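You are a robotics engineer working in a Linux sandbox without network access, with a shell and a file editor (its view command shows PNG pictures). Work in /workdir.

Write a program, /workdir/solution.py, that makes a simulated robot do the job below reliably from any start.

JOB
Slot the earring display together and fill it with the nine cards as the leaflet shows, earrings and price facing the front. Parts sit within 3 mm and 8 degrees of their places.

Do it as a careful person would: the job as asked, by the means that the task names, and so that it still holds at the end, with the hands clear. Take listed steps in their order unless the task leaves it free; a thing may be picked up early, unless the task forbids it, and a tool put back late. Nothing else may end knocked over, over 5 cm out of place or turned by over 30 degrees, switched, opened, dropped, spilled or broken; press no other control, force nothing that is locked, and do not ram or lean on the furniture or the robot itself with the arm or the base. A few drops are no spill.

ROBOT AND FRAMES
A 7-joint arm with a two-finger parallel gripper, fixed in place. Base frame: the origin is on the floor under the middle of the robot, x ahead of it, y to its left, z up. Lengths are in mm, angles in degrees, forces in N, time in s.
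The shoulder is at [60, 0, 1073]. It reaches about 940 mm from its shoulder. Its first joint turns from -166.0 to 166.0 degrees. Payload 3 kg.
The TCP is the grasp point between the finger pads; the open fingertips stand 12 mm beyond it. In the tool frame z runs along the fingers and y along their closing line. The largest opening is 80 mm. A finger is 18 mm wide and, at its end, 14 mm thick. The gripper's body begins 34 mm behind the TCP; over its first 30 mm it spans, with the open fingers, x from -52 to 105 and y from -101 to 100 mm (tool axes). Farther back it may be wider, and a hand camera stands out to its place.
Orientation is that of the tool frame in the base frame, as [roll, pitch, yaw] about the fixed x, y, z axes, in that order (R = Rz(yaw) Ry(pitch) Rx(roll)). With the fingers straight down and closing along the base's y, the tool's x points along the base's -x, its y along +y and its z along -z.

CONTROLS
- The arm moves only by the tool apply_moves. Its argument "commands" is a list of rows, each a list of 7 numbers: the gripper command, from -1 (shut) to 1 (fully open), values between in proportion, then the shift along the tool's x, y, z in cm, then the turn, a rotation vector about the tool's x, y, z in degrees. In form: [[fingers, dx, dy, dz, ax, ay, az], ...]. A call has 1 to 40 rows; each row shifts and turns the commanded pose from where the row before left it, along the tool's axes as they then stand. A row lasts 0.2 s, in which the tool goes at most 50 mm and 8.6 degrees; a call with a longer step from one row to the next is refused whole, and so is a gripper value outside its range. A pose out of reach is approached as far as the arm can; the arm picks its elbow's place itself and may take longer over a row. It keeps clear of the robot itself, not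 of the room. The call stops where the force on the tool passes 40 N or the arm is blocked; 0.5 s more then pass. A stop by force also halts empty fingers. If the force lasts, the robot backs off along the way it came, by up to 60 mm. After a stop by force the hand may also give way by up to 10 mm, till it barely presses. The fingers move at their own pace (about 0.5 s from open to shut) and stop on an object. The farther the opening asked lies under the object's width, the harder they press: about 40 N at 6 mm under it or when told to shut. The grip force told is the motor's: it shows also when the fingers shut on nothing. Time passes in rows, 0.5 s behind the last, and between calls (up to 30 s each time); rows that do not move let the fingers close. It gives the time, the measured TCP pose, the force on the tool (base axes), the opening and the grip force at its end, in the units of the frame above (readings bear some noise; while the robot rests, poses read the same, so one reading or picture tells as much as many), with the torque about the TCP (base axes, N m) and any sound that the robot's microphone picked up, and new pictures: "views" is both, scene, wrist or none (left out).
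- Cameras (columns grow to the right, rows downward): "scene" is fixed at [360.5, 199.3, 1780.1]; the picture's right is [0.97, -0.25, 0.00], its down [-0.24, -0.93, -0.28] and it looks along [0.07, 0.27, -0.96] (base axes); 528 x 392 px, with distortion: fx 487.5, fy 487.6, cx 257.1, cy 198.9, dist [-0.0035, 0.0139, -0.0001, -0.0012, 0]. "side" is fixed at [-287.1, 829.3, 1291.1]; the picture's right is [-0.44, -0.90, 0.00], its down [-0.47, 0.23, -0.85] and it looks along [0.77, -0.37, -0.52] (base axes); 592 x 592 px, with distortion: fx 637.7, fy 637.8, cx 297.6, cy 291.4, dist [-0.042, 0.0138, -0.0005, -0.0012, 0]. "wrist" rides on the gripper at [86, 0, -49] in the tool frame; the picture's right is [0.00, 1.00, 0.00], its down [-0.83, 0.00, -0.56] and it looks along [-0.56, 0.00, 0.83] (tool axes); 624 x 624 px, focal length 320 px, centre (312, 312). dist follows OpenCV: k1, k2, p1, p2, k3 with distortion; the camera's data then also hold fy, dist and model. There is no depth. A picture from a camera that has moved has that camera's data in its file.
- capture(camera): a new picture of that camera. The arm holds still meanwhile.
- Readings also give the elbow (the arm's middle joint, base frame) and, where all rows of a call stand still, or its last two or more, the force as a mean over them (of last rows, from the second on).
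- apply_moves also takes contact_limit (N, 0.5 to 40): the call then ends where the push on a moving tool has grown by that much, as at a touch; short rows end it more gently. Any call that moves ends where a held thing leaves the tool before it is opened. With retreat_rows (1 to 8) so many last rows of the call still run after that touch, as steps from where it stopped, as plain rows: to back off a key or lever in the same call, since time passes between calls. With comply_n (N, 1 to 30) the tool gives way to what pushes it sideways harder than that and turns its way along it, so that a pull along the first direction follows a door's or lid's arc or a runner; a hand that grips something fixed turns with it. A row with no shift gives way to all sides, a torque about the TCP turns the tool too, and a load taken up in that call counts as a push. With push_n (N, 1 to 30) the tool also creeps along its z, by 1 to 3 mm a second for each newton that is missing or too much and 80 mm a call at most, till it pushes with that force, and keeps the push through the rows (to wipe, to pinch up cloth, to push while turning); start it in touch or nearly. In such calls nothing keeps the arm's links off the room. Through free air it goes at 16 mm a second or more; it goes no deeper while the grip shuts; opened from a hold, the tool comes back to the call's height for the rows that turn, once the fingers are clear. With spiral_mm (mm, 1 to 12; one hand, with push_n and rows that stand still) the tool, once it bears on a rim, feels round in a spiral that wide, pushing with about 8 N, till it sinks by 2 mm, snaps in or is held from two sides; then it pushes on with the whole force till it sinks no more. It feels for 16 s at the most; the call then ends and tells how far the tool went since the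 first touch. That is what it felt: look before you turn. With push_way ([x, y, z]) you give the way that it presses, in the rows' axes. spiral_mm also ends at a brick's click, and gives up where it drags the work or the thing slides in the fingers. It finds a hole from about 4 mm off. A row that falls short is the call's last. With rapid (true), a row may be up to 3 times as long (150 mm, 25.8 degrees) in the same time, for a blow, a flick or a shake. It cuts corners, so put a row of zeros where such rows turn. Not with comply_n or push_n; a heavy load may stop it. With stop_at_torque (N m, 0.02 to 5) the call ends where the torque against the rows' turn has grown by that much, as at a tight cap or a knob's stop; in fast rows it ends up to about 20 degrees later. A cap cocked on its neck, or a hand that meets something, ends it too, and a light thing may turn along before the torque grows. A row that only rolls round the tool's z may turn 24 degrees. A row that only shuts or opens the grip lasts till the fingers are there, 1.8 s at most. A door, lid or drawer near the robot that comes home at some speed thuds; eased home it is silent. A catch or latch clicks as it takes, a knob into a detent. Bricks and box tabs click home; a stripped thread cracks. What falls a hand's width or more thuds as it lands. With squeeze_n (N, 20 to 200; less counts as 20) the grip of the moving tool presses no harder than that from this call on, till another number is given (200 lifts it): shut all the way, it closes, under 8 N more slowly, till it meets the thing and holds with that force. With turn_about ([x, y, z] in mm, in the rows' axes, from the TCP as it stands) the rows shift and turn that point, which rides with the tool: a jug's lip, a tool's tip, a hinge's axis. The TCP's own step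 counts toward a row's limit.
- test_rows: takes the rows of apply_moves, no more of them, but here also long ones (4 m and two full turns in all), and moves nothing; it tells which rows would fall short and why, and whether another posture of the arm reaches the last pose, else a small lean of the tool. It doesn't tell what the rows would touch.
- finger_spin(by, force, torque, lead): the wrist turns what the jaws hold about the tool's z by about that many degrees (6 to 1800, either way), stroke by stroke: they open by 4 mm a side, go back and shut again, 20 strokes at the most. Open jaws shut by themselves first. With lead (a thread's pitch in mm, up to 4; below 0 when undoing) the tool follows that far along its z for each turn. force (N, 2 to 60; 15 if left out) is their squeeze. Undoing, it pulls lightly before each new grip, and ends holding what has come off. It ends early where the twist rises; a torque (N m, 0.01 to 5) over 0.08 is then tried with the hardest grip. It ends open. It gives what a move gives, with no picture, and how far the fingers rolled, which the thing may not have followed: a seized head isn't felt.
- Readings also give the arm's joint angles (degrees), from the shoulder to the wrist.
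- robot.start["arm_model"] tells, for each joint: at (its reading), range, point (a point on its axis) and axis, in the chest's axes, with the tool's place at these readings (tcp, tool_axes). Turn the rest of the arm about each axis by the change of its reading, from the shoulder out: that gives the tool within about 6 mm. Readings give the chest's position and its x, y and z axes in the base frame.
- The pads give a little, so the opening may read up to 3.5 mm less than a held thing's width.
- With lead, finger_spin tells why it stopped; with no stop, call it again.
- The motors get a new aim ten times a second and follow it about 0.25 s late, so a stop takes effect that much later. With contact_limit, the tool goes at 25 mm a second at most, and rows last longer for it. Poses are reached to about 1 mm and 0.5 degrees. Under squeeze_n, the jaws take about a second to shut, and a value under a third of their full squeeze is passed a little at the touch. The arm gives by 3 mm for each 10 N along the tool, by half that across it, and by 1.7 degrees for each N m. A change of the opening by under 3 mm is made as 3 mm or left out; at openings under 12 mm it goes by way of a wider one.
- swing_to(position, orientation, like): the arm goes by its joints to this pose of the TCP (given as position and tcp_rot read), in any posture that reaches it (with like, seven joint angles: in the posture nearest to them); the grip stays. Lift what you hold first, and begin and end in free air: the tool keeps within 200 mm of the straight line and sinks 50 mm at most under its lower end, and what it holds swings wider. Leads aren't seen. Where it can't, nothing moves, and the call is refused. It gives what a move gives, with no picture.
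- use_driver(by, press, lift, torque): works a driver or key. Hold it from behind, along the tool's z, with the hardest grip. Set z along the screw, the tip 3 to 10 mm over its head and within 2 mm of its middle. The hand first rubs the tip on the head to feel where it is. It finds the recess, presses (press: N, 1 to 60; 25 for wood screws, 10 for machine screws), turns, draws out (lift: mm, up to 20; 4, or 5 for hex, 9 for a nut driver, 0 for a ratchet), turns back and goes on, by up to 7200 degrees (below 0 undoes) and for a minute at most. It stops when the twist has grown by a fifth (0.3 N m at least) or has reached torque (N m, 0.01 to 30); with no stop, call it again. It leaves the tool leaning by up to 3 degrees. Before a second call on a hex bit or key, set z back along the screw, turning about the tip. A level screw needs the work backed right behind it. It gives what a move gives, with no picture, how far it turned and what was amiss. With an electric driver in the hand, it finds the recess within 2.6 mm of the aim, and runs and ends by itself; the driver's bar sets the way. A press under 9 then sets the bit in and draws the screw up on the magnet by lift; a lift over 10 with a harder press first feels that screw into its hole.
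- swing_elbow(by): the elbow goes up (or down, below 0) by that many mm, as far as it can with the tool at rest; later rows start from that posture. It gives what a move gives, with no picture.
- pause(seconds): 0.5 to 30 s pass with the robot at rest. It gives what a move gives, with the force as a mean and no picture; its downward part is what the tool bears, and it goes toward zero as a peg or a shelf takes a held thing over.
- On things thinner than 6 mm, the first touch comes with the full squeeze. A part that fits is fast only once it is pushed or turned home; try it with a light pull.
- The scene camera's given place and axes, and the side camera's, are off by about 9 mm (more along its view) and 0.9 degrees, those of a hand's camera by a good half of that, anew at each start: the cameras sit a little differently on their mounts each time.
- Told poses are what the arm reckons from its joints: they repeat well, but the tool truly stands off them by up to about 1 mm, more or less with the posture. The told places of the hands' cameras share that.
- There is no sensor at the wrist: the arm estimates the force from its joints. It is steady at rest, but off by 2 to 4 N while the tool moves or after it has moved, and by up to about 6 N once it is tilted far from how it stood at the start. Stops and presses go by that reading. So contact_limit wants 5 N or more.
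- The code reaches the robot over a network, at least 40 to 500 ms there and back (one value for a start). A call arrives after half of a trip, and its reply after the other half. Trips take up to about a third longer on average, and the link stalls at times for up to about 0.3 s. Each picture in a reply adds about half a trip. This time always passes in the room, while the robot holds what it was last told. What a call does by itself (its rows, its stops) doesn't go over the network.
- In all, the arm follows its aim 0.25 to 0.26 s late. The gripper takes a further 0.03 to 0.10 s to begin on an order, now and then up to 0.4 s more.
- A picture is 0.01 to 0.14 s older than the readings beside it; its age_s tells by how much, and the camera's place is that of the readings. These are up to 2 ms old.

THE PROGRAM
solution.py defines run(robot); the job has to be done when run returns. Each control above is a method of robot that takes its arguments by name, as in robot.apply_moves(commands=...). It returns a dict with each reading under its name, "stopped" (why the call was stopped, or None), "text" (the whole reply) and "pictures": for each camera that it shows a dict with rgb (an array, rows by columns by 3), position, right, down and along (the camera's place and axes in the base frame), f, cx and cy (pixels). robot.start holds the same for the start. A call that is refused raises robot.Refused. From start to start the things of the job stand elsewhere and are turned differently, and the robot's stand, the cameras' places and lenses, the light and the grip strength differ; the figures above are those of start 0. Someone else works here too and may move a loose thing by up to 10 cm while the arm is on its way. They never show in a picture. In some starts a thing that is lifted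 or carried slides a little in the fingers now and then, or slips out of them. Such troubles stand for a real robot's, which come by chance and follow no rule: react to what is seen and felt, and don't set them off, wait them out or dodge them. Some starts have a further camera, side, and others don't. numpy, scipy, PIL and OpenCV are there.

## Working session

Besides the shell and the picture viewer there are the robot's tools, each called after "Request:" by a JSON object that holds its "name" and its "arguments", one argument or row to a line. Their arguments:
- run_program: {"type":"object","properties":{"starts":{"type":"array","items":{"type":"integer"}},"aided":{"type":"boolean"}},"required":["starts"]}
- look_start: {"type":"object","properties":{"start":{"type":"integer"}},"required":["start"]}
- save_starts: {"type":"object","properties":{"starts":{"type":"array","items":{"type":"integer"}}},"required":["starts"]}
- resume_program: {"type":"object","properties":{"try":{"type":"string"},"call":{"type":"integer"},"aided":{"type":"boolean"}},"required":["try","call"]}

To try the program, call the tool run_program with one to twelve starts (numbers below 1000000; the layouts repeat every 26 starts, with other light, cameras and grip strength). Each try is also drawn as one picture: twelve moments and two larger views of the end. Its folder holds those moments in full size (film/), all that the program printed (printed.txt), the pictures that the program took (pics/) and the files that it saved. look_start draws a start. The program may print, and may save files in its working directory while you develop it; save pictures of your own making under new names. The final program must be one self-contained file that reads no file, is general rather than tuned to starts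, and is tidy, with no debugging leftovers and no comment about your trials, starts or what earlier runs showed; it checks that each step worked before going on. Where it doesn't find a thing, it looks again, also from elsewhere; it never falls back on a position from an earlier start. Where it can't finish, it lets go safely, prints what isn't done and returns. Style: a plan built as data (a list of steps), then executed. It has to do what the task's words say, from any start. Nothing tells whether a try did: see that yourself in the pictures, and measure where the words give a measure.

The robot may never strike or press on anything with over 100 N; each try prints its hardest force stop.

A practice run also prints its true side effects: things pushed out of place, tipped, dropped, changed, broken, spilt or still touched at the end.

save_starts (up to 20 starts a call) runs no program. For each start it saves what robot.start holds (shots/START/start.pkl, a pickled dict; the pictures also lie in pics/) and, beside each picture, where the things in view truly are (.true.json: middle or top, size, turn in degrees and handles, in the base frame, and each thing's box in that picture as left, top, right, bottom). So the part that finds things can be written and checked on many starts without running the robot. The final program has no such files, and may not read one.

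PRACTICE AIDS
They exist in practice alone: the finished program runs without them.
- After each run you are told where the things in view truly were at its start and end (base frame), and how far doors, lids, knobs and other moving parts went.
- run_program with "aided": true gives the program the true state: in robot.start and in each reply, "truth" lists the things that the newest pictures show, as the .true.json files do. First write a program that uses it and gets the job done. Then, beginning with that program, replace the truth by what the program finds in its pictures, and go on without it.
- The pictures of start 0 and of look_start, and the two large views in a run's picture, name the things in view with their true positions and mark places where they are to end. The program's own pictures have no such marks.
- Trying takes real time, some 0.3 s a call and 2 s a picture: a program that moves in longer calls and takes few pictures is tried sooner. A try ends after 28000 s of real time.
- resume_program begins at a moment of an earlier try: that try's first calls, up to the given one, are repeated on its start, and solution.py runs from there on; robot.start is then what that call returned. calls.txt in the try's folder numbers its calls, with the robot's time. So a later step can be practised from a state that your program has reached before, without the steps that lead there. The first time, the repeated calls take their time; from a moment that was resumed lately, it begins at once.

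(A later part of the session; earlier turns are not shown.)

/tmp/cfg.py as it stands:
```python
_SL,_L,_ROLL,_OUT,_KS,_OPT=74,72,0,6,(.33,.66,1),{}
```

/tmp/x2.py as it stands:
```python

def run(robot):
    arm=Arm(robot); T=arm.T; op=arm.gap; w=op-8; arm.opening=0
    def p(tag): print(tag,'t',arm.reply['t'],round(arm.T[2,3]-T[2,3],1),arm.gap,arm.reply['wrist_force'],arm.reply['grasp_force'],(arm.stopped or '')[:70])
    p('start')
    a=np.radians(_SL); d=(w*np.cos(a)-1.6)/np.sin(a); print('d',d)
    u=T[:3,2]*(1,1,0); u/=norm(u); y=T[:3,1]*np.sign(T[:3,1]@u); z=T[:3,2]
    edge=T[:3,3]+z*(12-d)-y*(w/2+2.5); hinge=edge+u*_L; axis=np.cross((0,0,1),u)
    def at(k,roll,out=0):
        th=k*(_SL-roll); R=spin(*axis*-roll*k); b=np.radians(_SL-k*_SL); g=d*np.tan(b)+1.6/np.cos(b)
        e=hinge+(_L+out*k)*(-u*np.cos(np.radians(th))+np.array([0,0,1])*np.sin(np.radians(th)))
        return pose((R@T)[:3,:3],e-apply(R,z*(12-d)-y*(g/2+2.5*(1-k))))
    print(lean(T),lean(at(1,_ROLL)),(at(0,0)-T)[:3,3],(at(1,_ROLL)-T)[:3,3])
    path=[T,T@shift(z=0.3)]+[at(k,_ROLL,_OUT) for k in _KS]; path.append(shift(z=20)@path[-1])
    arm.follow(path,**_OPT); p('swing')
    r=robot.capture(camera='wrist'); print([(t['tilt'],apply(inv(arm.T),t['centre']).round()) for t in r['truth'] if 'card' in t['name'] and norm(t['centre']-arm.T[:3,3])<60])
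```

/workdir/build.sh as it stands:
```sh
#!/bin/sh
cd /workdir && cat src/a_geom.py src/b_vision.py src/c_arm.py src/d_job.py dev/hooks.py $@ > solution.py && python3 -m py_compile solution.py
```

```bash
cd /workdir && sed -n 470,900p src/d_job.py
```

```text
    def travel(self, goal):
        """Goes to the goal, no higher than what is in the way asks for."""
        arm, held = self.arm, self.arm.held

        def free(tool):
            return self.room(tool, max(arm.gap, arm.opening)) > 10 and \
                (not held or clearance(tool @ held.T, held.shape.boxes, self.solids()) > 22)

        arm.raise_elbow()
        for height in min(arm.T[2, 3], goal[2, 3]) + np.arange(0, 400, 10):
            way = [shift(z=max(0, height - T[2, 3])) @ T for T in (arm.T, goal)]
            if all(map(free, arm.path(way[1:], 20.0, False, start=way[0]))):
                break
        if not arm.move(*way, goal):
            self.shunned.append(goal)
            raise Mishap(f"the arm did not get there ({arm.stopped or 'out of reach'})")

    def possible(self, options, but=None):
        """Those (cost, tool, opening, ...) in reach and with room on the way down, easy first."""
        reachable = []
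        for cost, tool, *rest in options:
            if tool[2, 2] < -0.56:
                wrist = abs(self.arm.wrist_at(tool))
                far = min(spare_reach(backed_off(tool, by)) for by in (0, 50))
                near = 400 - 2.5 * lean(tool) - far
                if wrist < WRIST_RANGE and min(far, near) > 0:
                    cost += lean(tool) / 10 + max(0, wrist - 110) / 10 + 60 / (min(far, near) + 6)
                    reachable.append((cost, tool, *rest))
        for cost, tool, opening, *rest in sorted(reachable, key=lambda o: o[0]):
            if self.room(tool, opening, but) > 0.5:
                room = min(self.room(backed_off(tool, by), opening, but) for by in (0, 12, 25, 50))
                cost += 2 * max(0, 5 - room) + 10 * sum(
                    norm(T[:2, 3] - tool[:2, 3]) < 60 and norm(rotvec(inv(T) @ tool)) < 12
                    for T in self.shunned)
                if room > 0.5:
                    yield (cost, tool, opening, *rest)

    # Choosing

    def seating(self, part, grasp, spots):
        """The best (cost, spot) to bring a part to in that grasp, if there is any."""
        shape = part.shape
        wish = self.tray[:3, 0] if shape is RAIL else -self.tray[:3, 1]
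        turned = [replace(spot, seat=spot.seat @ spin(z=a)) for spot in spots for a in shape.turns]
        options = [(spot.cost + between(T[:3, 0], wish) / 30 * (len(shape.turns) > 1), T,
                    grasp.opening, spot) for spot in turned for T in [spot.T @ inv(grasp.held)]]
        return min(((o[0], o[3]) for o in islice(self.possible(options, part), 4)),
                   key=lambda o: o[0], default=None)

    def comes_free(self, part, grasp):
        """Whether the fingers have room to close on a part that is astray, and to raise it."""
        return self.room(part.T @ grasp.T, grasp.width, part) > -1 and \
            all(self.room(tool, grasp.width / 2, part) > 0 for tool in swing(part, grasp))

    def way(self, part, spots):
        """The best (cost, grasp, spot) to take the part to one of the spots, if there is any."""
        options = [(grasp.cost, part.T @ grasp.T, grasp.opening, grasp) for grasp in
                   grasps(part.shape, all(spot.depth for spot in spots), part.astray)]
        ways = ((cost, grasp, self.seating(part, grasp, spots))
                for cost, tool, _, grasp in self.possible(options, part)
                if not part.astray or self.comes_free(part, grasp))
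        return min(islice(((cost + end[0], grasp, end[1]) for cost, grasp, end in ways if end), 40),
                   key=lambda o: o[0], default=None)

    def choose(self, shape, seat):
        """A part, and a grasp and spot for it: the seat if one grasp will do, else a stopover.

        A flat board may get no grasp but a way to slide. What is astray or lies on the display
        comes first.
        """
        def orderly(part):
            x, y, _ = apply(inv(self.tray), part.middle)
            return not part.astray and (abs(x) > 135 or abs(y) > 95)

        for tier in (False, True):
            parts = [t for t in self.loose if t.shape is shape and orderly(t) == tier]
            ways = [(way[0] + apply(inv(self.tray), part.middle)[1] / 10, part, *way[1:])
                    for part in parts for way in [self.way(part, [seat])] if way]
            if ways:
                return min(ways, key=lambda o: o[0])[1:]
            for part in parts:
                path = shape in CARDS.values() and self.slideway(part)
                if path:
                    return part, None, path
                for spots in self.stopovers(part):
                    way = self.way(part, spots)
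                    if way:
                        return part, *way[1:]
        raise Mishap(f"no {shape.name} can be taken")

    def leading_end(self, spot):
        """The end of the held board's foot that goes in first: the one nearer to the fingers,
        else the outer one, which then bears where its rail is carried."""
        held = self.arm.held
        lever = inv(held.T)[0, 3]
        wish = 1 if (lever if abs(lever) > 10 else spot.seat[0, 3]) >= 0 else -1
        ways = [Insertion(self.arm, spot, end) for end in (wish, -wish) if held.shape.foot]
        options = [(8 * i, way.tool(way.inside, 0, way.entered), self.arm.gap, way.end)
                   for i, way in enumerate(ways)]
        return min(self.possible(options), key=lambda o: o[0], default=[0])[-1]

    def free_places(self, part, rows=(-95, -70, -45, 0), turn=np.eye(4)):
        """Poses on the mat with room for a part, the roomiest first, well apart from each other."""
        def merit(T):
            room = clearance(self.tray @ T @ turn, part.shape.boxes, self.obstacles(part))
            place = (self.tray @ T)[:2, 3]
            return min(room, 90) - abs(norm(place) - 560) / 10 - norm(place - part.middle[:2]) / 15

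        places = [shift(x, y, 0) for x in span(330, 15) for y in rows]
        return distinct(sorted(places, key=merit, reverse=True), part.shape, 60)

    def slideway(self, part):
        """The tool's way that draws a card lying on the mat to its brink, if there is any."""
        shape, lying = part.shape, inv(self.tray) @ part.T
        if abs(lying[2, 1]) < 0.9 or part.lowest > self.tray[2, 3] + 6:
            return None
        flat = resting(shape, FLAT[int(lying[2, 1] < 0)])
        start, turn = apply(lying, shape.middle) * (1, 1, 0), wrap(heading(lying[:3, 2]) + 90)
        options = []
        for x, wait in product(start[0] + span(120, 15), (0.3, 0.6)):
            move = (np.clip(x, -340, 340), brink(shape), 0) - start
            path = [self.tray @ shift(*start + t * move) @ spin(z=turn * min(1, (1 - t) / (1 - wait)))
                    for t in np.linspace(0, 1, 13)]
            rooms = [min(8, clearance(T @ flat, shape.boxes, self.obstacles(part))) for T in path]
            if rooms[-1] > 7 and all(np.diff(np.minimum(rooms, 2)) > -0.5):
                for yaw in (0, 90, -90):
                    tools = [T @ hand(0, 0, 17, yaw) for T in path]
                    if all(self.room(T, 0, part) > 1 and spare_reach(T) > 5 for T in tools) and \
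                            all(abs(self.arm.wrist_at(T)) < WRIST_RANGE for T in tools):
                        options.append((norm(move) / 20 - np.mean(rooms) + abs(yaw) / 90, tools))
        return min(options, key=lambda o: o[0], default=[None])[-1]

    def stopovers(self, part):
        """Lists of spots where a part may be put down to be taken anew, the most useful first.

        A board goes into an empty rack, or else is laid or tipped flat at the brink of the tray.
        A cone is stood up on the mat, leaning no more than lets it fall upright, or else laid so
        that it can be stood up.
        """
        shape = part.shape
        yield [Spot(rack, np.eye(4), shape.holder[1, 2], norm(rack.T[:2, 3]) / 20)
               for rack in self.emptied if rack.shape is shape
               and all(norm(t.T[:3, 3] - rack.T[:3, 3]) > 15 for t in self.loose)]
        if shape.foot and part.astray:
            tipped = [spin(z=-a) @ spin(x=20) @ spin(y=a) for a in (90, 180, 270)]
            places = self.free_places(part, [brink(shape)], resting(shape, FLAT[0]))
            yield [Spot(self.base, T @ resting(shape, turn), cost=8 * (turn[2, 2] < -0.5))
                   for T in islice(places, 3) for turn in FLAT + tipped]
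        places = list(islice(self.free_places(part), 2))
        if shape is RAIL:
            yield [Spot(self.base, T) for T in places]
        if shape is not CONE:
            return
        standing = [Spot(self.base, T @ resting(CONE, spin(z=a) @ spin(y=tilt)), cost=tilt / 4)
                    for T in places for tilt in (0, 12, 24)
                    for a in (range(0, 360, 90) if tilt else [0])]
        yield standing
        lying = [T @ resting(CONE, spin(z=a) @ spin(y=104.4))
                 for T in places for a in range(0, 360, 45)]
        ways = [(T, self.way(Thing(CONE, self.tray @ T), standing)) for T in lying]
        yield [Spot(self.base, T, cost=way[0]) for T, way in ways if way]

    def view_of(self, shape, grasp):
        """A pose over a grasp from which the part shows well; thin parts are seen from aside."""
        aside = grasp[:3, 1] * -np.sign(grasp[:3, 1] @ (self.tray[:3, 1] + self.tray[:3, 0] / 2))
        return shift(*aside * (50 if shape.width < 10 else 0)) @ shift(z=50) @ grasp

    # Taking and putting

    def pick(self, part, grasp):
        arm, shape = self.arm, part.shape
        note("grasp", grasp.T[:3, 3], grasp.T[:3, 2], lean(part.T @ grasp.T), grasp.opening, grasp.cost)
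        arm.opening, doubtful = grasp.opening, [part] * (part.quality < LIKELY)
        views = [] if part.astray else [self.view_of(shape, part.T @ grasp.T)]
        seen = self.examine(part, play(part), views)
        if seen.quality < (POSSIBLE if shape is CONE else LIKELY):
            self.phantoms += doubtful
            raise Mishap(f"the {shape.name} is not where it was")
        part.T, tool = seen.T, seen.T @ grasp.T
        if part.astray and (lean(tool) > 60 or self.room(tool, grasp.opening, part) < -1):
            raise Mishap(f"the {shape.name} lies otherwise than it seemed")
        clear = backed_off(tool, min(50, 20 + part.corners[:, 2].max() - tool[2, 3]))
        self.travel(backed_off(tool, 50))
        arm.move(clear)
        arm.settle(clear, np.zeros(3), 0.6)
        if not arm.feel(tool) and norm(arm.T[:3, 3] - tool[:3, 3]) > 2:
            self.shunned.append(tool)
            arm.move(backed_off(arm.T, 50))
            raise Mishap("the fingers met something")
        held = squared(inv(arm.T) @ tool @ grasp.held, shape)
        if grasp.width > shape.width and not np.allclose(grasp.held, inv(grasp.T)):
            arm.grip(0, swing(part, grasp))
        else:
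            arm.grip(0)
        note("grip", arm.gap, (inv(tool) @ arm.T)[:3, 3], arm.reply["wrist_force"])
        if not 0.05 < arm.gap < grasp.width + 2:
            arm.grip(grasp.opening)
            arm.move(backed_off(arm.T, 50))
            self.phantoms += doubtful
            self.shunned += [tool] * part.astray
            raise Mishap(f"the fingers missed the {shape.name}")
        self.loose.remove(part)
        self.grasp, self.origin = grasp, [Spot(self.base, inv(self.tray) @ part.T)] * (not part.astray)
        if part.racked:
            rack = Thing(shape, levelled(part.T), True)
            self.emptied = [t for t in self.emptied if norm(t.middle - rack.middle) > 15] + [rack]
            self.origin = [Spot(rack, np.eye(4), shape.holder[1, 2])]
        arm.held = Thing(shape, held, astray=part.astray)
        self.lift(part)

    def lift(self, part):
        """Raises the part just taken. If it is stuck or slides far in the fingers, it is set back."""
        arm, tool = self.arm, self.arm.T
        raised = shift(z=30) @ tool
        if not (arm.feel(raised, 20.0) if part.astray else arm.move(raised, step=10)):
            arm.feel(tool, 10.0)
            self.let_go(part)
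            self.shunned.append(tool)
            raise Mishap(f"the {part.shape.name} did not lift")
        if self.look_in_hand(arm.shot()) > 10 and not part.astray:
            arm.feel(tool, 10.0, step=3.0)
            if (arm.T @ arm.held.T)[2, 3] < part.T[2, 3] + 4:
                self.let_go(part)
            raise Mishap(f"the {part.shape.name} slid in the fingers")

    def slide(self, part, path):
        """Sets the shut fingers on a flat part, and draws it along the path."""
        arm = self.arm
        note("slide", apply(inv(self.tray), path[0][:3, 3]), apply(inv(self.tray), path[-1][:3, 3]), rotvec(path[-1] @ inv(path[0])))
        arm.grip(0)
        self.travel(shift(z=30) @ path[0])
        if not arm.feel(shift(z=-6) @ path[0], 6.0):
            start = arm.T @ inv(path[0])
            arm.follow(arm.path([start @ T for T in path[1:]], 6.0, False), push_n=6.0)
        note("slid", (inv(path[-1]) @ arm.T)[:3, 3], arm.reply["wrist_force"])
        self.loose.remove(part)
        self.lost.append((part.shape, arm.T))
        arm.move(shift(z=30) @ arm.T, step=15)
        arm.grip(part.shape.opening)

    def look_in_hand(self, shot):
        """Measures the held part anew, and tells how far it has sunk in the fingers.

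        A card shows only edge on here, so how low it hangs is left to be felt.
        """
        held, tool = self.arm.held, self.arm.T
        thing = replace(held, T=tool @ squared(held.T, held.shape))
        level = np.cross(tool[:3, 1], (0, 0, 1))
        pads = shift(*apply(tool, (0, 0, 6))) @ spin(z=heading(level))
        thin = held.shape in CARDS.values()
        seen = locate(thing, [shot], [], ASTRAY_IN_HAND if held.astray and not thin else FIRM_IN_HAND, pads)
        if not thin:
            sunk = locate(thing, [shot], [], SUNK_IN_HAND, pads)
            if sunk.T[2, 3] < seen.T[2, 3] - 2 and sunk.quality > seen.quality + 0.05:
                seen = sunk
        note("in hand", (seen.T - thing.T)[:3, 3] @ pads[:3, :3], rotvec(inv(pads) @ seen.T @ inv(thing.T) @ pads), seen.quality, seen.quality)
        if seen.quality > POSSIBLE:
            held.T = inv(tool) @ seen.T
        return thing.T[2, 3] - (tool @ held.T)[2, 3]

    def look_at(self, support, shot):
        self.track(shot)
        if support.shape is RAIL:
            seen = self.measure(support, [shot], AS_SUPPORT)
            note("support", (inv(support.T) @ seen.T)[:3, 3], rotvec(inv(support.T) @ seen.T), seen.quality)
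            support.T = seen.T if seen.quality > LIKELY else support.T

    def put(self, spot):
        """Sets the held part down at the spot and lets go. Gives it as it stands."""
        arm, held = self.arm, self.arm.held
        for _ in range(2):
            self.travel(shift(z=spot.depth + 20) @ spot.T @ inv(held.T))
            shot = arm.shot()
            self.look_in_hand(shot)
            self.look_at(spot.support, shot)
            if not spot.depth:
                arm.feel(shift(z=-4) @ spot.T @ inv(held.T), step=3.0)
            if not spot.depth or Insertion(arm, spot, self.leading_end(spot)).run():
                part = Thing(held.shape, spot.T, astray=held.astray)
                self.let_go(part)
                return part
        raise Mishap(f"the {held.shape.name} does not go in")

    def let_go(self, part):
        arm = self.arm
        arm.grip(self.grasp.opening)
        arm.move(backed_off(arm.T, 22 + part.corners[:, 2].max() - arm.T[2, 3]), step=15)

    def put_away(self):
        """Frees the hand: the part goes back where it came from, or else to a stopover."""
        held = self.arm.held
        if held:
            part = replace(held, T=self.arm.T @ held.T)
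            flat = [Spot(self.base, T) for T in islice(self.free_places(part), 3)]
            for spots in chain([self.origin], self.stopovers(part), [flat]):
                try:
                    way = self.seating(part, replace(self.grasp, held=held.T), spots)
                    if way:
                        self.put(way[1])
                except Mishap as why:
                    print(f"putting the {held.shape.name} away: {why}")
                if not self.arm.held:
                    return

    # Checking

    def check(self, step, views=()):
        """Looks for a step's part at its seat. Only if it sits there is the step done."""
        seat = self.seat(step).T
        seen = self.examine(self.placed.setdefault(step.name, Thing(step.shape, seat)), IN_SEAT, views)
        del self.placed[step.name]
        away, turn = misfit(seen, self.seat(step).T)
        note("check", away, turn, seen.quality)
        if seen.quality > LIKELY and away < 3 and turn < 8:
            self.placed[step.name] = replace(seen, astray=False)
        elif seen.quality > LIKELY:
            self.loose.append(replace(seen, astray=True))
        else:
            self.lost.append((step.shape, seat))

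    def review(self):
        """Looks the display over; a part that carries no other and is not in place is done again."""
        self.travel(self.tray @ REVIEW)
        shot = self.arm.shot()
        self.track(shot)
        for step in PLAN:
            part = self.placed[step.name]
            seen = self.measure(part, [shot], IN_SEAT)
            note("review", step.name, apply(inv(self.tray), seen.middle), misfit(seen, part.T), seen.quality)
            if step.shape not in (SIDE, RAIL) and \
                    (seen.quality < LIKELY or misfit(seen, part.T)[0] > 2.5):
                self.check(step)

    # Doing a step

    def attempt(self, step):
        """Takes a part to the step's seat or, where no one grasp will do for that, nearer to it."""
        shape = step.shape
        if self.missing(shape) > 0:
            lost = [inv(self.tray) @ shift(*T[:3, 3]) for s, T in self.lost[::-1] if s is shape]
            self.search(shape, [T[:2, 3] for T in distinct(lost, shape, 80)])
        if not any(t.shape is shape for t in self.loose):
            self.search(shape, AREAS)
        if not any(t.shape is shape for t in self.loose):
            raise Lost(f"no {shape.name} can be found")
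        part, grasp, spot = self.choose(shape, self.seat(step))
        if not grasp:
            self.slide(part, spot)
            return
        self.pick(part, grasp)
        part = self.put(spot)
        if misfit(part, self.seat(step).T)[0] < 1:
            self.placed[step.name] = part
            self.track(self.arm.shot())
            self.check(step, [self.view_of(shape, part.T @ inv(grasp.held))])
            return
        note("stopover", apply(inv(self.tray), part.T[:3, 3]), part.T[:3, 2])
        if shape.foot and not spot.depth:
            self.lost.append((shape, shift(*part.middle)))
            return
        if shape is CONE and part.T[2, 2] > 0.5:
            part.T = shift(*part.T[:2, 3], self.tray[2, 3])
        self.loose.append(Thing(shape, part.T, racked=bool(spot.depth), quality=1.0))

    def recover(self, step):
        """Frees the hand and finds out anew where everything is."""
        arm = self.arm
        self.put_away()
        if arm.held:
            raise Mishap("the hand can't be freed")
        strays = [t for t in self.loose if t.astray and t.shape is step.shape]
        lost = [(step.shape, shift(*t.middle)) for t in strays] + [(step.shape, arm.T)]
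        self.loose = [t for t in self.loose if t not in strays]
        arm.grip(max(arm.opening, step.shape.opening))
        self.travel(self.tray @ REVIEW)
        self.track(arm.shot())
        self.survey()
        if self.missing(step.shape) > 0:
            self.check(step)
        self.lost += lost

    def carry_out(self, step):
        troubled, losses = False, 0
        for _ in range(ATTEMPTS):
            try:
                if troubled:
                    self.recover(step)
                troubled = False
                if step.name not in self.placed:
                    self.attempt(step)
            except Mishap as why:
                print(f"{step.name}: {why}")
                note("MISHAP", why)
                troubled, losses = True, losses + isinstance(why, Lost)
            if step.name in self.placed:
                return
            if losses == 2:
                break
        raise Mishap(f"the {step.name} could not be fitted")

    def stand_down(self):
        """Lets go of what the hand may hold, and takes the hand clear."""
        self.put_away()
        if self.arm.held:
            self.arm.feel(shift(z=-250) @ self.arm.T)
            self.arm.grip(self.grasp.opening)
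        self.travel(self.tray @ PARKED)


def run(robot):
    job = Job(robot)

    def undone():
        return [step for step in PLAN if step.name not in job.placed]

    try:
        job.find_base()
        try:
            job.survey()
            for _ in range(3):
                if undone():
                    for step in undone():
                        note("==", step.name)
                        job.carry_out(step)
                    job.review()
        finally:
            job.stand_down()
    except (Mishap, robot.Refused) as why:
        print(f"Stopped: {why}")
    print("Not done: " + ", ".join(s.name for s in undone()) if undone() else "All is in place.")
```

```bash
cd /workdir && cat dev/hooks.py dev/x_drop.py dev/x_some.py rc.sh lg.sh dev/oj.py dev/v.py dev/edit.py; ls runs
```

```text
# ======== development hooks
import pickle as _pk, time as _time
_n=[0]; _log=open('log.txt','a'); _job=[None]; _t0=_time.time()
def _fmt(a):
    if isinstance(a,(np.ndarray,tuple,list)) and len(a) and not isinstance(a[0],str): return '('+' '.join('%.1f'%v for v in np.ravel(a))+')'
    if isinstance(a,(float,np.floating)): return '%.2f'%a
    return str(a)
def note(*a):
    print('[s%d c%d]'%(_n[0],_calls[0]),*map(_fmt,a),file=_log,flush=True)
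_calls=[0]
_shot=Arm.shot
def _save_shot(self):
    _r=self.robot.capture(camera='wrist'); s=Shot(_r['pictures']['wrist'],self.T,self.gap,self.mount); _n[0]+=1; _calls[0]+=1; s.n=_n[0]; j=_job[0]
    state=dict(tray=j.tray,loose=[(t.shape.name,t.T,t.racked,t.astray) for t in j.loose],joints=self.joints,placed={k:(t.shape.name,t.T) for k,t in j.placed.items()},held=self.held and (self.held.shape.name,self.held.T),emptied=[(t.shape.name,t.T) for t in j.emptied])
    _pk.dump(dict(pic=dict(rgb=s.rgb,f=s.f,cx=312.,cy=312.,position=s.told[:3,3],right=s.told[:3,0],down=s.told[:3,1],along=s.told[:3,2]),tool=s.tool,gap=self.gap,mount=self.mount,state=state,truth=_r.get('truth')),open(f's{_n[0]:03d}.pkl','wb'))
    return s
Arm.shot=_save_shot
_read=Arm.read
def _log_read(self,reply):
    _calls[0]+=1; self.reply=reply
    t=reply.get('text','')
    if (reply['stopped'] and 'as much as was asked' not in t): note('   reply:',reply['stopped'][8:70],'gap',reply['finger_gap'],'F',np.array(reply['wrist_force']))
    open('replies.txt','a').write('c%d %s\n'%(_calls[0],t.replace('\n',' | ')))
    _read(self,reply)
Arm.read=_log_read
_init=Job.__init__
def _keep(self,robot):
    _job[0]=self; _init(self,robot)
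Job.__init__=_keep

# ======== induced drops (practice only)
import os as _os
_rng=np.random.default_rng(int.from_bytes(_os.urandom(4),'little'))
_DROP={}          # step name -> fraction of the carry
_now=[None]
_put=Job.put
def _drop_put(self,spot):
    name=_now[0]
    if name in _DROP and norm(spot.T[:3,3]-self.seat(next(s for s in PLAN if s.name==name)).T[:3,3])<1:
        u=_DROP.pop(name); arm=self.arm; follow=Arm.follow
        def dropping(a,path,**o):
            Arm.follow=follow
            k=int(np.clip(round(u*(len(path)-1)),1,len(path)-1)); path=list(path[:k+3]); path+=[path[-1]]*2
            steps=[inv(x)@y for x,y in zip(path,path[1:])]
            rows=[[(0 if i<k-1 else a.held.shape.width+10)/40-1,*map(float,s[:3,3]/10),*map(float,rotvec(s))] for i,s in enumerate(steps)]
            held,a.held=a.held,None
            for f in range(0,len(rows),40): a.read(a.robot.apply_moves(commands=rows[f:f+40]))
            note('DROP',name,u,apply(inv(self.tray),(path[k]@held.T)[:3,3]))
            a.grip(0)
            raise Mishap(f"the {held.shape.name} slipped out of the fingers")
        Arm.follow=dropping
    return _put(self,spot)
Job.put=_drop_put
_attempt=Job.attempt
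def _named(self,step):
    _now[0]=step.name; return _attempt(self,step)
Job.attempt=_named

def run(robot):
    job=Job(robot); job.find_base(); job.survey()
    for i,lo,hi in _DROPS: _DROP[PLAN[i].name]=_rng.uniform(lo,hi)
    for i in _STEPS:
        step=PLAN[i]; note('==',step.name)
        try: job.carry_out(step)
        except Mishap as why:
            note('GAVE UP',why); print('GAVE UP',why)
            if job.arm.held or i<5: break
    job.stand_down(); job.travel(job.tray@hand(40,-50,250,0,10)); job.arm.shot(); note('PHOTO')
#!/usr/bin/env python3
"""rc.sh RUN [step]: compact story of the steps with a mishap."""
import sys,re,glob
for path in sorted(glob.glob(f'/workdir/runs/{sys.argv[1]}')):
    steps=[[]]; print('##',path[14:])
    for l in open(f'{path}/log.txt'):
        tag,_,t=l.strip().partition('] ')
        if t.startswith('=='): steps.append([])
        steps[-1].append((tag[1:].split()[0],t.strip(),tag[1:].split()[1]))
    for st in steps[1:]:
        if not any(t.startswith('MISHAP') for _,t,_ in st) or len(sys.argv)>2 and sys.argv[2] not in st[0][1]: continue
        out=[]; on=False; nin=0
        for s,t,c in st:
            v=[float(x) for x in re.findall(r'-?\d+\.\d+',t)]; r=lambda a:'('+' '.join('%.0f'%x for x in a)+')'; r1=lambda a:'('+' '.join('%.1f'%x for x in a).replace('0.','.').replace('-.0','0').replace('.0','')+')'
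            if t.startswith('=='): out.append(t[3:].replace(' card of the','').replace(' row','')+':')
            if t.startswith('MISHAP'):
                on=True; out.append(f'[{s}]!'+re.sub(r'the |\w+ card |out of the fingers','',t[7:])[:34])
            if t.startswith('reply') and 'left the tool' not in t: out.append(f'[{c} {t[7:].split("tool")[-1][:26]}]')
            if not on: continue
            if t.startswith('search'): out.append('srch%.2f'%v[-1])
            if t.startswith('stray'): out[-1]+='/%.2f'%v[-1]
            if t.startswith('lies'): out.append(f'\n  [{s}]lies{r(v[:3])}n{r1(v[3:6])}top{r1(v[6:9])}q{v[9]}')
            if t.startswith('grasp'): out.append(f'G{r(v[:3])}{r1(v[3:6])}l{v[6]:.0f}')
            if t.startswith('grip'): out.append(f'[{c}]gap{v[0]}')
            if t.startswith('slide'): out.append(f'[{c}]slide{r(v[:2])}>{r(v[3:5])}{v[-1]:.0f}deg')
            if t.startswith('slid '): out.append(f'slid{r(v[:3])}')
            if t.startswith('stopover'): out.append(f'stop{r(v[:3])}')
            if t.startswith('in ('): out.append('in%.0f'%v[-1])
            if t.startswith('home'): out.append('h%.0f'%v[-1])
            if t.startswith('check') and v[2]>0.4: out.append('CHECK%.1f/%.0f/%.2f'%tuple(v))
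            if t.startswith('GAVE'): out.append('GAVE UP')
        print(' '.join(out))
#!/usr/bin/env python3
"""lg.sh RUN [all|step]: the steps of a run in which something stood out."""
import sys,re,glob
full=len(sys.argv)>2
for path in sorted(glob.glob(f'/workdir/runs/{sys.argv[1]}')):
    steps=[[]]; print('##',path[14:])
    for l in open(f'{path}/log.txt'):
        tag,_,t=l.strip().partition('] ')
        if t.startswith('=='): steps.append([])
        steps[-1].append((tag[1:],t))
    for st in steps:
        T=[t for _,t in st]; why=[]
        n=lambda k:sum(t.startswith(k) for t in T)
        if n('MISHAP') or n('in (')>3 or n('home')>2 or n('look')>3 or n('stopover') or n('search'): why.append('!')
        num=lambda t:[float(x) for x in re.findall(r'-?\d+\.\d+',t)]
        for t in T:
            v=num(t)
            if t.startswith('in hand') and (abs(v[2])>2 or max(v[6:8])<0.5): why.append('hand z%.1f q%.2f/%.2f'%(v[2],v[6],v[7]))
            if t.startswith('track') and max(map(abs,v[:2]))>1.5 and v[6]>.7: why.append('track %.1f %.1f'%tuple(v[:2]))
            if t.startswith('support') and (max(map(abs,v[:2]))>1.8 or v[6]<0.8): why.append(t)
            if t.startswith('check') and (v[0]>2.2 or v[2]<0.8): why.append(t)
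            if t.startswith('review') and (v[3]>2 or v[5]<0.7): why.append(t[:26]+' %.1f q%.2f'%(v[3],v[5]))
        if full and (sys.argv[2]=='all' or sys.argv[2] in T[0]):
            print(' '.join(f'[{a}] {t[:150]}' if t.startswith(('==','MISHAP','in hand','look')) else t[:150] for a,t in st if not t.startswith(('found','review'))))
        elif why and not full:
            print(T[0][3:].replace(' card of the','').replace(' row','')[:20],f'[{st[0][0]}]',' ; '.join([w for w in why if w!='!'][:5]),'| in',n('in ('),'home',n('home'),'look',n('look'),*[t[7:] for t in T if t.startswith('MISHAP')][:4],*['stopover']*n('stopover'),*['search']*(n('search')>0))
    if not full: print('ins',''.join(str(min(9,sum(t.startswith('in (') for _,t in st))) for st in steps[1:]),'homes',''.join(str(min(9,sum(t.startswith('home') for _,t in st))) for st in steps[1:]),open(f'{path}/printed.txt').read().strip().split('\n')[-1][:60])
exec(open('/workdir/dev/common.py').read())
exec(open('/workdir/src/c_arm.py').read()+open('/workdir/src/d_job.py').read())
def note(*a): print(*a)
def job_at(shot):
    st=shot.d['state']; j=Job.__new__(Job); a=j.arm=Arm.__new__(Arm)
    a.T,a.gap,a.opening,a.held,a.mount=shot.tool,shot.d['gap'],shot.d['gap'],None,shot.mount
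    a.joints=st.get('joints') or [0]*6+[WRIST_MIDDLE+wrap(heading(a.T[:3,3])-heading(a.T[:3,1])+90+45)]
    j.placed={k:Thing(SH[n],T) for k,(n,T) in st['placed'].items()}; j.base=j.placed['base']
    j.loose=[Thing(SH[n],T,*r) for n,T,*r in st['loose']]; j.emptied=[Thing(SH[n],T,True) for n,T in st['emptied']]
    j.phantoms,j.shunned,j.lost=[],[],[]
    return j
STEP={s.name:s for s in PLAN}
def tell(j,part,step):
    j.loose=[t for t in j.loose if t.shape is not part.shape or t.racked]+[part]; t0=time.time()
    try: p,g,s=j.choose(part.shape,j.seat(step))
    except Mishap as e: print('  ',e); return
    B=inv(j.tray)
    if p is not part: print('   other part')
    elif g is None: print('   slide',(B@s[0])[:3,3],(B@s[-1])[:3,3])
    else: print('   grasp',inv(g.held)[:3,3],g.T[:3,2],'lean %.0f open %.0f'%(lean(p.T@g.T),g.opening),'->',(B@s.T)[:3,3],(B@s.T)[:3,2],s.depth,'%.1fs'%(time.time()-t0))
exec(open('/workdir/dev/common.py').read())
# usage: v.py run cols scale radius n:name ...
run=sys.argv[1]; cols,scale,rad=map(int,sys.argv[2:5]); ims=[]
for a in sys.argv[5:]:
    n,_,name=a.partition(':'); s=load(run,int(n)); T=things_of(s)
    if name=='-': ims.append(overlay(s,[],scale=scale)); continue
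    if not name: ims.append(overlay(s,T,scale=scale)); continue
    t=things_of(s)[-1] if name=='held' else nearest(s,name)
    ims.append(overlay(s,[t],[o.solid for o in T if norm(o.T-t.T)>1e-6],scale,(t.middle,rad)))
sheet(ims,cols)
def edit(path, pairs):
    s=open(path).read()
    for a,b in pairs:
        if isinstance(a,tuple):
            i=s.index(a[0]); j=s.index(a[1],i); s=s[:i]+b+s[j:]
        else:
            assert s.count(a)==1,(path,a,s.count(a)); s=s.replace(a,b)
    open(path,'w').write(s)
003_start0
004_start0
005_start0
006_start0
007_start10
007_start13
007_start17
007_start18
007_start20
007_start22
007_start23
007_start25
008_start0
009_start0
010_start0
010_start1
011_start1
011_start11
011_start2
011_start3
012_start0
012_start11
013_start10
013_start11
013_start17
013_start2
013_start22
013_start3
014_start10
015_start11
016_start11
017_start29
017_start30
017_start34
017_start36
017_start43
017_start48
018_start30
018_start43
019_start29
019_start31
019_start32
019_start33
019_start34
019_start35
019_start36
019_start48
020_start0
020_start1
020_start29
020_start30
020_start31
020_start32
020_start33
020_start34
021_start0
021_start1
021_start30
021_start31
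021_start32
021_start33
021_start34
021_start35
021_start43
022_start0
022_start1
022_start32
022_start33
022_start34
023_start0
023_start32
024_start0
025_start0
026_start0
027_start0
027_start32
028_start0
```

```bash
cd /workdir && ./rc.sh '027_*' | cut -c1-900; ./build.sh /tmp/x2.py /tmp/cfg.py
```

```text
## 027_start0
pink front: [s46]!slipped  srch0.00/0.87 
  [s61]lies(156 -54 9)n(.2 0 1)top(.7 -.7 -.1)q0.99 G(0 -0 68)(0  -1)l5 [c201]gap0.7 in5 h0 CHECK0.9/4/1.00
teal front: [s71]!slipped  srch0.00/0.97 
  [s86]lies(159 -42 13)n(.2 0 1)top(.9 -.4 -.2)q0.93 G(0 -0 68)(0  -1)l5 [c275]gap0.7 in3 h-1 CHECK1.2/4/0.99
black front: [s96]!slipped  srch0.21/0.85 
  [s111]lies(256 -52 12)n(0 0 1)top(0 -1 0)q0.97 G(19 10 60)(0 -1 -.3)l16 [c345]gap0.0 [s114]!fingers missed black card srch0.35/0.91 
  [s129]lies(250 6 15)n(0 .1 1)top(.2 -1 .1)q0.97 G(10 7 51)(0 -1 -.3)l11 [c390]gap1.1 in9 in5 h-1 CHECK0.6/5/0.99
pink middle: [s141]!slipped  srch0.18/0.99 
  [s156]lies(166 38 16)n(0 0 1)top( -1 0)q1.0 G(-19 7 21)(0 -1 .3)l16 [c475]gap0.3 stop(225 -105 68) srch0.13/0.94 
  [s168]lies(158 -54 9)n(-.2  -1)top(-.7 .7 .1)q0.96 [s168]!no can be taken srch0.15/0.94 
  [s183]lies(223 -101 6)n( -.1 1)top(.4 -.9 -.1)q1.0 G(0 -0 68)(0  -1)l1 [s187]!is not where it was srch0.16/0.95 
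  [s202]lies(158 -54 9)n(-.2  -1)top(-.7 .7 .1)q0.97 G(0 -0 68)(0  -1)l4 [s206]!is not where it was srch0.26/0.91 
  [s221]lies(223 -101 6)n( -.1 1)top(.4 -.9 -.1)q1.0 G(0 -0 68)(0  -1)l1 [s225]!is not where it was srch0.13/0.99 
  [s240]lies(223 -101 6)n( -.1 1)top(.4 -.9 -.1)q1.0 G(0 -0 68)(0  -1)l3 [s244]!is not where it was srch0.14/0.92 
  [s259]lies(158 -54 9)n(-.2  -1)top(-.7 .7 .1)q0.91 G(0 -0 68)(0  -1)l1 [s263]!is not where it was srch0.18/0.99 
  [s278]lies(223 -101 6)n( -.1 1)top(.4 -.9 -.1)q1.0 G(0 -0 68)(0  -1)l0 [s282]!is not where it was srch0.17/0.99 
  [s297]lies(223 -101 6)n( -.1 1)top(.4 -.9 -.1)q0.99 G(0 -0 68)(0  -1)l3 [s301]!is not where it was GAVE UP
teal middle: [s304]!slipped  srch0.23/0.67 srch0.15/0.95 
  [s323]lies(159 -42 14)n(.2 0 1)top(.9 -.4 -.2)q0.92 G(-17 10 62)(.3 -1 0)l16 [c834]gap0.0 [s326]!fingers missed teal card srch0.17/0.92 
  [s341]lies(170 -28 15)n(.1 -.2 1)top(.8 -.6 -.2)q0.95 G(11 7 4)(-.4 -.9 0)l22 [c877]gap0.6 stop(315 -81 25) srch0.00/0.72 
  [s354]lies(415 -203 165)n(-.3 .1 -.9)top(-.9 .3 .4)q0.0 srch0.25/0.30 srch0.21/0.18 srch0.00/0.79 
  [s369]lies(167 59 10)n( -.3 -1)top(1 -.2 .1)q0.93 G(11 -7 69)(-.4 .9 0)l7 [c946]gap0.6 stop(315 -81 25) srch0.19/0.96 
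  [s381]lies(332 -114 4)n(0 0 1)top(-.1 -1 0)q0.99 G(19 9 56)(0 -1 -.3)l17 [c978]gap0.0 [s384]!fingers missed teal card srch0.18/0.97 
  [s399]lies(330 -100 4)n(0 0 1)top( -1 0)q0.99 [c1011]slide(330 -100)>(330 -117)-1deg [c1015  passed its limit at 40 N ] slid(-14 0 -1) srch0.20/0.92 
  [s406]lies(330 -102 4)n(0 0 1)top( -1 0)q0.98 G(-19 10 63)( -1 -.3)l16 [c1042]gap0.0 [s409]!fingers missed teal card srch0.18/0.98 
  [s424]lies(346 -105 4)n(0 0 1)top(.3 -1 0)q0.97 G(-19 9 56)(0 -1 -.3)l16 [c1085  passed its limit at 63 N ] [c1085]gap0.8 in4 in4 h1 CHECK1.7/4/1.00
black middle: [s436]!slipped  srch0.33/0.94 
  [s451]lies(201 -1 16)n(0 .2 1)top( -1 .2)q0.94 G(-3 7 61)(0 -.9 -.5)l19 [c1173  passed its limit at 77 N ] [c1173]gap0.6 in7 in4 h-1 CHECK1.1/4/0.97
## 027_start32
pink front: [s46]!slipped  srch0.00/0.47 srch0.00/1.00 
  [s66]lies(-93 -58 4)n(-.1  1)top(1 0 .1)q0.66 G(0 -0 68)(0  -1)l1 [c225]gap0.9 in4 h-0 CHECK1.4/4/1.00
teal front: [s76]!slipped  srch0.20/0.98 
  [s91]lies(213 -50 12)n(0 0 1)top( -1 0)q0.99 G(19 10 60)(0 -1 -.3)l16 [c300]gap0.4 in10 in4 h-0 CHECK1.3/4/0.99
black front: [s103]!slipped  srch0.20/0.91 
  [s118]lies(318 -45 12)n(0  1)top(0 -1 )q0.94 G(19 9 56)(0 -1 -.3)l15 [c379  passed its limit at 40 N ] [c379]gap0.8 in7 in4 h2 CHECK1.0/4/0.47 srch0.31/0.97 
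  [s135]lies(70 -29 75)n(0 1 .1)top(.2 -.1 1)q0.98 G(0 -0 68)(0  -1)l13 [c431]gap0.9 in8 in4 h-1 CHECK1.4/4/0.98
pink middle: [s147]!slipped  srch0.20/0.96 
  [s162]lies(206 60 19)n(.2 .1 1)top(-.1 -1 .1)q0.97 G(-19 7 61)(0 -.9 -.5)l24 [c520]gap0.0 [s165]!fingers missed pink card srch0.17/0.70 srch0.29/0.72 
  [s185]lies(183 57 12)n(0 0 1)top(1 -.2 )q0.72 G(-14 10 69)(.3 -1 0)l17 [s189]!fingers met something srch0.26/0.67 srch0.18/0.72 
  [s209]lies(183 61 12)n(0 0 1)top(1 -.3 0)q0.67 G(-14 10 69)(.3 -1 0)l16 [s213]!is not where it was srch0.21/0.23 srch0.25/0.39 srch0.15/0.35 srch0.20/0.97 
  [s240]lies(217 82 18)n(.1 .2 1)top(-.2 -.9 .2)q0.96 G(-3 9 56)(0 -1 -.3)l3 [c696]gap0.0 [s243]!fingers missed pink card srch0.22/0.28 srch0.23/0.24 srch0.14/0.16 srch0.19/0.26 srch0.18/0.23 srch0.00/0.06 srch0.00/0.44 srch0.00/0.30 [s286]!arm did not get there (out of reac srch0.00/0.65 srch0.15/0.24 srch0.23/0.31 srch0.24/0.18 srch0.21/0.26 srch0.19/0.25 srch0.00/0.18 srch0.00/0.00 [s328]!arm did not get there (out of reac srch0.21/0.43 srch0.17/0.23 srch0.20/0.27 srch0.27/0.26 srch0.22/0.24 srch0.18/0.20 srch0.07/0.02 srch0.00/0.20 srch0.00/0.05 srch0.28/0.62 srch0.20/0.19 srch0.00/0.34 srch0.00/0.49 srch0.00/0.08 [s393]!arm did not get there (out of reac [s404]!arm did not get there (out of reac srch0.17/0.17 srch0.15/0.19 srch0.27/0.97 
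  [s427]lies(223 109 12)n(0 .4 .9)top(0 -.9 .4)q0.99 G(-19 6 69)(0 -.6 -.8)l24 [s430]!fingers met something GAVE UP
teal middle: [s433]!slipped  srch0.66/0.23 srch0.49/0.17 srch0.33/0.97 
  [s456]lies(129 9 34)n(.9 .1 .3)top(-.3 0 .9)q0.98 G(19 6 69)(0 -.6 -.8)l21 [c1196]gap0.8 in7 in8 in4 h-0 CHECK0.8/5/0.97
black middle: [s468]!slipped  srch0.14/0.94 
  [s483]lies(169 36 13)n(.1 .4 -.9)top(1 -.1 .1)q0.95 G(-11 -7 69)(.4 .9 0)l4 [s486]!fingers met something G(-22 0 71)(.4 0 -.9)l25 [c1299]gap0.9 in4 h-1 CHECK2.5/5/0.94
```

```bash
cd /workdir && grep -E '^c(37[6-9]) ' runs/027_start32/replies.txt | cut -c1-330; sed -n '374,380p' runs/027_start32/calls.txt | cut -c1-200; cat runs/028_start0/printed.txt
```

```text
c376 t: 847.4 | position: [738.0, 162.4, 829.2] | tcp_rot: [-164.9, -0.4, -45.2] | wrist_force: [1.0, 0.7, -0.8] | ft_torque: [-0.19, 0.2, 0.18] | finger_gap: 38.0 | grasp_force: 0.1 | joint angles: [-4.6, 41.4, 18.3, 102.6, -7.7, 25.2, -120.2] | elbow: [329.0, 3.9, 1257.8] | joints allow a turn about the tool's z of: [280.0, -1
c377 t: 848.4 | position: [744.0, 168.2, 792.2] | tcp_rot: [-165.0, -0.3, -45.1] | wrist_force: [-0.5, 1.5, 1.9] | ft_torque: [-0.38, 0.21, 0.08] | finger_gap: 38.0 | grasp_force: 0.2 | joint angles: [-3.0, 46.8, 17.1, 99.1, -8.9, 23.4, -119.6] | elbow: [345.1, 9.1, 1232.1] | joints allow a turn about the tool's z of: [280.0, -1
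c378 t: 849.5 | position: [746.3, 170.7, 781.0] | tcp_rot: [-165.0, -0.2, -45.1] | wrist_force: [1.4, 1.8, 1.1] | ft_torque: [-0.37, 0.23, 0.18] | finger_gap: 38.0 | grasp_force: 0.1 | joint angles: [-2.4, 48.6, 16.7, 97.8, -9.2, 22.9, -119.3] | elbow: [350.1, 10.9, 1223.0] | joints allow a turn about the tool's z of: [280.0, -1
c379 t: 855.8 | position: [760.1, 181.3, 837.7] | tcp_rot: [-164.4, -0.4, -45.2] | wrist_force: [1.5, 2.2, -1.5] | ft_torque: [-0.23, 0.33, 0.12] | finger_gap: 0.8 | grasp_force: 26.6 | joint angles: [-2.8, 44.1, 18.3, 96.2, -8.3, 28.3, -118.9] | elbow: [337.1, 12.1, 1244.9] | joints allow a turn about the tool's z of: [270.0, -
374 843.6 s capture
375 847.4 s apply_moves
376 848.4 s apply_moves
377 849.5 s apply_moves
378 855.8 s apply_moves
379 857.6 s apply_moves
380 857.8 s capture
start t 764.3 0.0 31.0 [-0.9, -0.1, 0.6] 0.1 
d 4.9306647750740185
16.400296503321837 16.400296503321837 [ 1.13686838e-13 -2.84217094e-14  0.00000000e+00] [28.33981113 27.50335581 65.48394055]
swing t 770.7 91.6 0.6 [-0.7, 1.9, -0.7] 39.9 
[(17, array([-20.,   2.,  38.]))]
```

Request:
{"name": "resume_program", "arguments": {
  "try": "027_start32",
  "call": 377,
  "aided": true
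}}

```text
start 32: the program ran to its end; ended at 856 s after 2 calls; force stops 0; side effects: ed card02 is still touched; picture: runs/029_start32/film.png
truly, at the start (base frame, mm): stepped side middle [394.0, 685.0, 805.0], turned -135.0 degrees; stepped side middle [426.0, 716.0, 805.0], turned -135.0 degrees; slotted rail middle [298.0, 583.0, 769.0], turned -44.0 degrees; pink display card middle [688.0, 308.0, 795.0], turned -45.0 degrees; teal display card middle [742.0, 254.0, 795.0], turned -45.0 degrees; black display card middle [795.0, 201.0, 795.0], turned -45.0 degrees; slotted rail middle [329.0, 615.0, 769.0], turned -46.0 degrees; teal display card middle [777.0, 290.0, 795.0], turned -45.0 degrees; black display card middle [831.0, 236.0, 795.0], turned -45.0 degrees; pink display card middle [724.0, 343.0, 795.0], turned -45.0 degrees; slotted rail middle [361.0, 647.0, 769.0], turned -45.0 degrees; black display card middle [866.0, 271.0, 795.0], turned -45.0 degrees; pink display card middle [759.0, 378.0, 795.0], turned -45.0 degrees; teal display card middle [813.0, 325.0, 795.0], turned -45.0 degrees; price plaque middle [709.0, 221.0, 776.0], turned -45.0 degrees; ring cone middle [575.0, 268.0, 784.0], turned -144.0 degrees
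truly, at the end (base frame, mm): stepped side middle [502.0, 531.0, 809.0], turned -45.0 degrees; stepped side middle [629.0, 403.0, 809.0], turned -45.0 degrees; slotted rail middle [536.0, 438.0, 794.0], turned -45.0 degrees; pink display card middle [711.0, 359.0, 773.0], turned -150.0 degrees; teal display card middle [533.0, 434.0, 830.0], turned -45.0 degrees; black display card middle [765.0, 219.0, 827.0], turned -44.0 degrees; slotted rail middle [564.0, 465.0, 824.0], turned -45.0 degrees; teal display card middle [777.0, 289.0, 795.0], turned -45.0 degrees; black display card middle [831.0, 236.0, 795.0], turned -45.0 degrees; pink display card middle [483.0, 484.0, 830.0], turned -45.0 degrees; slotted rail middle [361.0, 647.0, 769.0], turned -45.0 degrees; black display card middle [866.0, 271.0, 795.0], turned -45.0 degrees; pink display card middle [759.0, 378.0, 795.0], turned -45.0 degrees; teal display card middle [812.0, 325.0, 795.0], turned -45.0 degrees; price plaque middle [506.0, 408.0, 780.0], turned -45.0 degrees; ring cone middle [575.0, 268.0, 784.0], turned -144.0 degrees
start t 849.5 0.0 38.0 [1.4, 1.8, 1.1] 0.1 
d 6.937882475385673
15.001302674899058 15.001302674899058 [1.13686838e-13 0.00000000e+00 0.00000000e+00] [26.00369433 24.93268211 64.88859039]
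swing t 855.9 90.0 0.4 [2.6, 0.5, -1.9] 25.5 
[(19, array([-21.,  -0.,  46.]))]
```

```bash
cd /workdir && grep -E '^c(101[2-6]) ' runs/027_start0/replies.txt | sed -E 's/joint angles.*chest axes: [^|]*//' | cut -c1-700; grep -n 'c101[0-9]' runs/027_start0/log.txt | cut -c1-200; cat dev/common.py | head -60
```

```text
c1012 t: 2617.6 | position: [613.2, 189.4, 868.1] | tcp_rot: [180.0, -0.3, -74.6] | wrist_force: [0.2, 1.0, 0.6] | mean force: [0.2, 0.95, 0.56] | ft_torque: [-0.18, 0.09, 0.18] | finger_gap: 0.0 | grasp_force: 30.5 | 
c1013 t: 2620.5 | position: [614.3, 188.3, 805.5] | tcp_rot: [179.8, 0.2, -133.7] | wrist_force: [0.0, 0.8, 0.1] | ft_torque: [-0.11, 0.1, 0.2] | finger_gap: 0.0 | grasp_force: 31.0 | 
c1014 t: 2622.8 | position: [613.4, 188.9, 776.8] | tcp_rot: [-179.9, -0.3, -133.6] | wrist_force: [0.3, 0.1, 1.9] | ft_torque: [-0.14, 0.26, 0.27] | finger_gap: 0.0 | grasp_force: 31.2 | | stopped in row 8: the force on the tool changed by as much as was asked; the commanded pose now lies on the row's line, as far along as the tool got
c1015 t: 2624.4 | position: [611.5, 186.6, 776.7] | tcp_rot: [180.0, -0.1, -133.7] | wrist_force: [0.8, 0.3, 1.3] | ft_torque: [-0.16, 0.23, 0.23] | finger_gap: 0.0 | grasp_force: 0.0 | | stops so far: 1, the hardest at 40 N | stopped in row 5: the force on the tool passed its limit at 40 N (the readings are from after the stop); the commanded pose is now the measured one
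c1016 t: 2625.6 | position: [611.7, 186.6, 806.7] | tcp_rot: [-179.9, 0.0, -133.6] | wrist_force: [-0.3, 0.1, -0.9] | ft_torque: [0.06, 0.01, 0.06] | finger_gap: 0.0 | grasp_force: 0.1 | | stops so far: 1, the hardest at 40 N
483:[s399 c1011] look (329.6 -64.2 4.1) (0.2 0.2 1.0) 0.99
484:[s399 c1011] lies (330.4 -100.2 4.0) (-0.0 -0.0 1.0) (0.0 -1.0 -0.0) 0.99
485:[s399 c1011] slide (330.4 -100.2 17.0) (330.4 -117.0 17.0) (-0.0 0.0 -1.2)
486:[s399 c1015]    reply: in row 5: the force on the tool passed its limit at 40 N (the  gap 0.00 F (0.8 0.3 1.3)
487:[s399 c1015] slid (-13.7 0.1 -0.8) (0.8 0.3 1.3)
import sys,pickle,time,glob,os
_src=''.join(open('/workdir/src/'+f).read() for f in ('a_geom.py','b_vision.py'))
exec(_src)
np.set_printoptions(precision=2,suppress=True,linewidth=160)
def load(run,n,mount=None):
    d=pickle.load(open(f'/workdir/runs/{run}/s{n:03d}.pkl','rb'))
    s=Shot(d['pic'],d['tool'],d['gap'],d['mount'] if mount is None else mount); s.d=d
    return s
def overlay(shot,things,others=None,scale=2,crop=None,colour=(0,255,0),pts=True):
    im=cv2.resize(shot.rgb,None,fx=scale,fy=scale,interpolation=cv2.INTER_CUBIC)
    for t in things:
        oth=[o.solid for o in things if o is not t] if others is None else others
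        local,pix,across,found,outline=shot.match(t,oth,2.5)
        if not len(local): continue
        p=shot.project(apply(t.T,local))
        for q,f,m in zip(p,found,pix):
            ok=f and norm(q-m)<1.2
            cv2.circle(im,tuple(np.rint(((q+.5)*scale-.5)*16).astype(int)),max(12,scale*6),colour if ok else (255,0,0),-1,cv2.LINE_AA,4)
    if crop is not None:
        c=shot.project(np.array(crop[0],float)); r=crop[1]
        x0,y0=np.clip(np.rint(c-r),0,624-2*r).astype(int)
        im=im[y0*scale:(y0+2*r)*scale,x0*scale:(x0+2*r)*scale]
    return np.ascontiguousarray(im[::-1,::-1])
def sheet(ims,cols,out='/workdir/v1.png'):
    from PIL import Image
    ims=list(ims)
    while len(ims)%cols: ims.append(ims[0]*0)
    Image.fromarray(np.vstack([np.hstack(ims[i:i+cols]) for i in range(0,len(ims),cols)])).save(out)
def recal(run):
    f=f'/workdir/runs/{run}/cal2.pkl'
    if os.path.exists(f): return pickle.load(open(f,'rb'))
    D,_=pickle.load(open(f'/workdir/runs/{run}/cal.pkl','rb'))
    shots=[load(run,n,np.eye(4)) for n in range(1,7)]
    D=shift(*D[:3,3])@spin(z=heading(D[:3,0]))
    firsts=[]
    for s in shots:
        ranked=rank(BASE,[s],[spin(z=heading(D[:3,0])+a) for a in span(1.5,1.5)],apply(D,grid(span(21,3),span(21,3),span(21,3))))
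        fits=[fit(Thing(BASE,T),[s],[],(10,10,10,1.5,1.5,3),reaches=(8,6,4,2.5,2)) for T in islice(distinct(ranked,BASE,4),3)]
        firsts.append(max(fits,key=lambda t:t.quality))
    base=fit(Thing(BASE,D),shots,[],(10,10,10,1,1,3),reaches=(2.5,3,2,2),mount_sigmas=(5,5,5,.6,.6,.6),firsts=firsts)
    pickle.dump((base.T,shots[0].mount),open(f,'wb'))
    return base.T,shots[0].mount
SH={s.name:s for s in (BASE,SIDE,RAIL,CONE,PLAQUE,*CARDS.values())}
def things_of(s):
    st=s.d['state']
    T=[Thing(SH[n],T,*r) for n,T,*r in st['loose']]+[Thing(SH[n],T) for n,T in st['placed'].values()]
    if st['held']: T.append(Thing(SH[st['held'][0]],s.tool@st['held'][1]))
    return T
def nearest(s,name,p=None):
    p=s.tool[:3,3] if p is None else p
    return min((t for t in things_of(s) if name in t.shape.name),key=lambda t:norm(t.middle-p))
```

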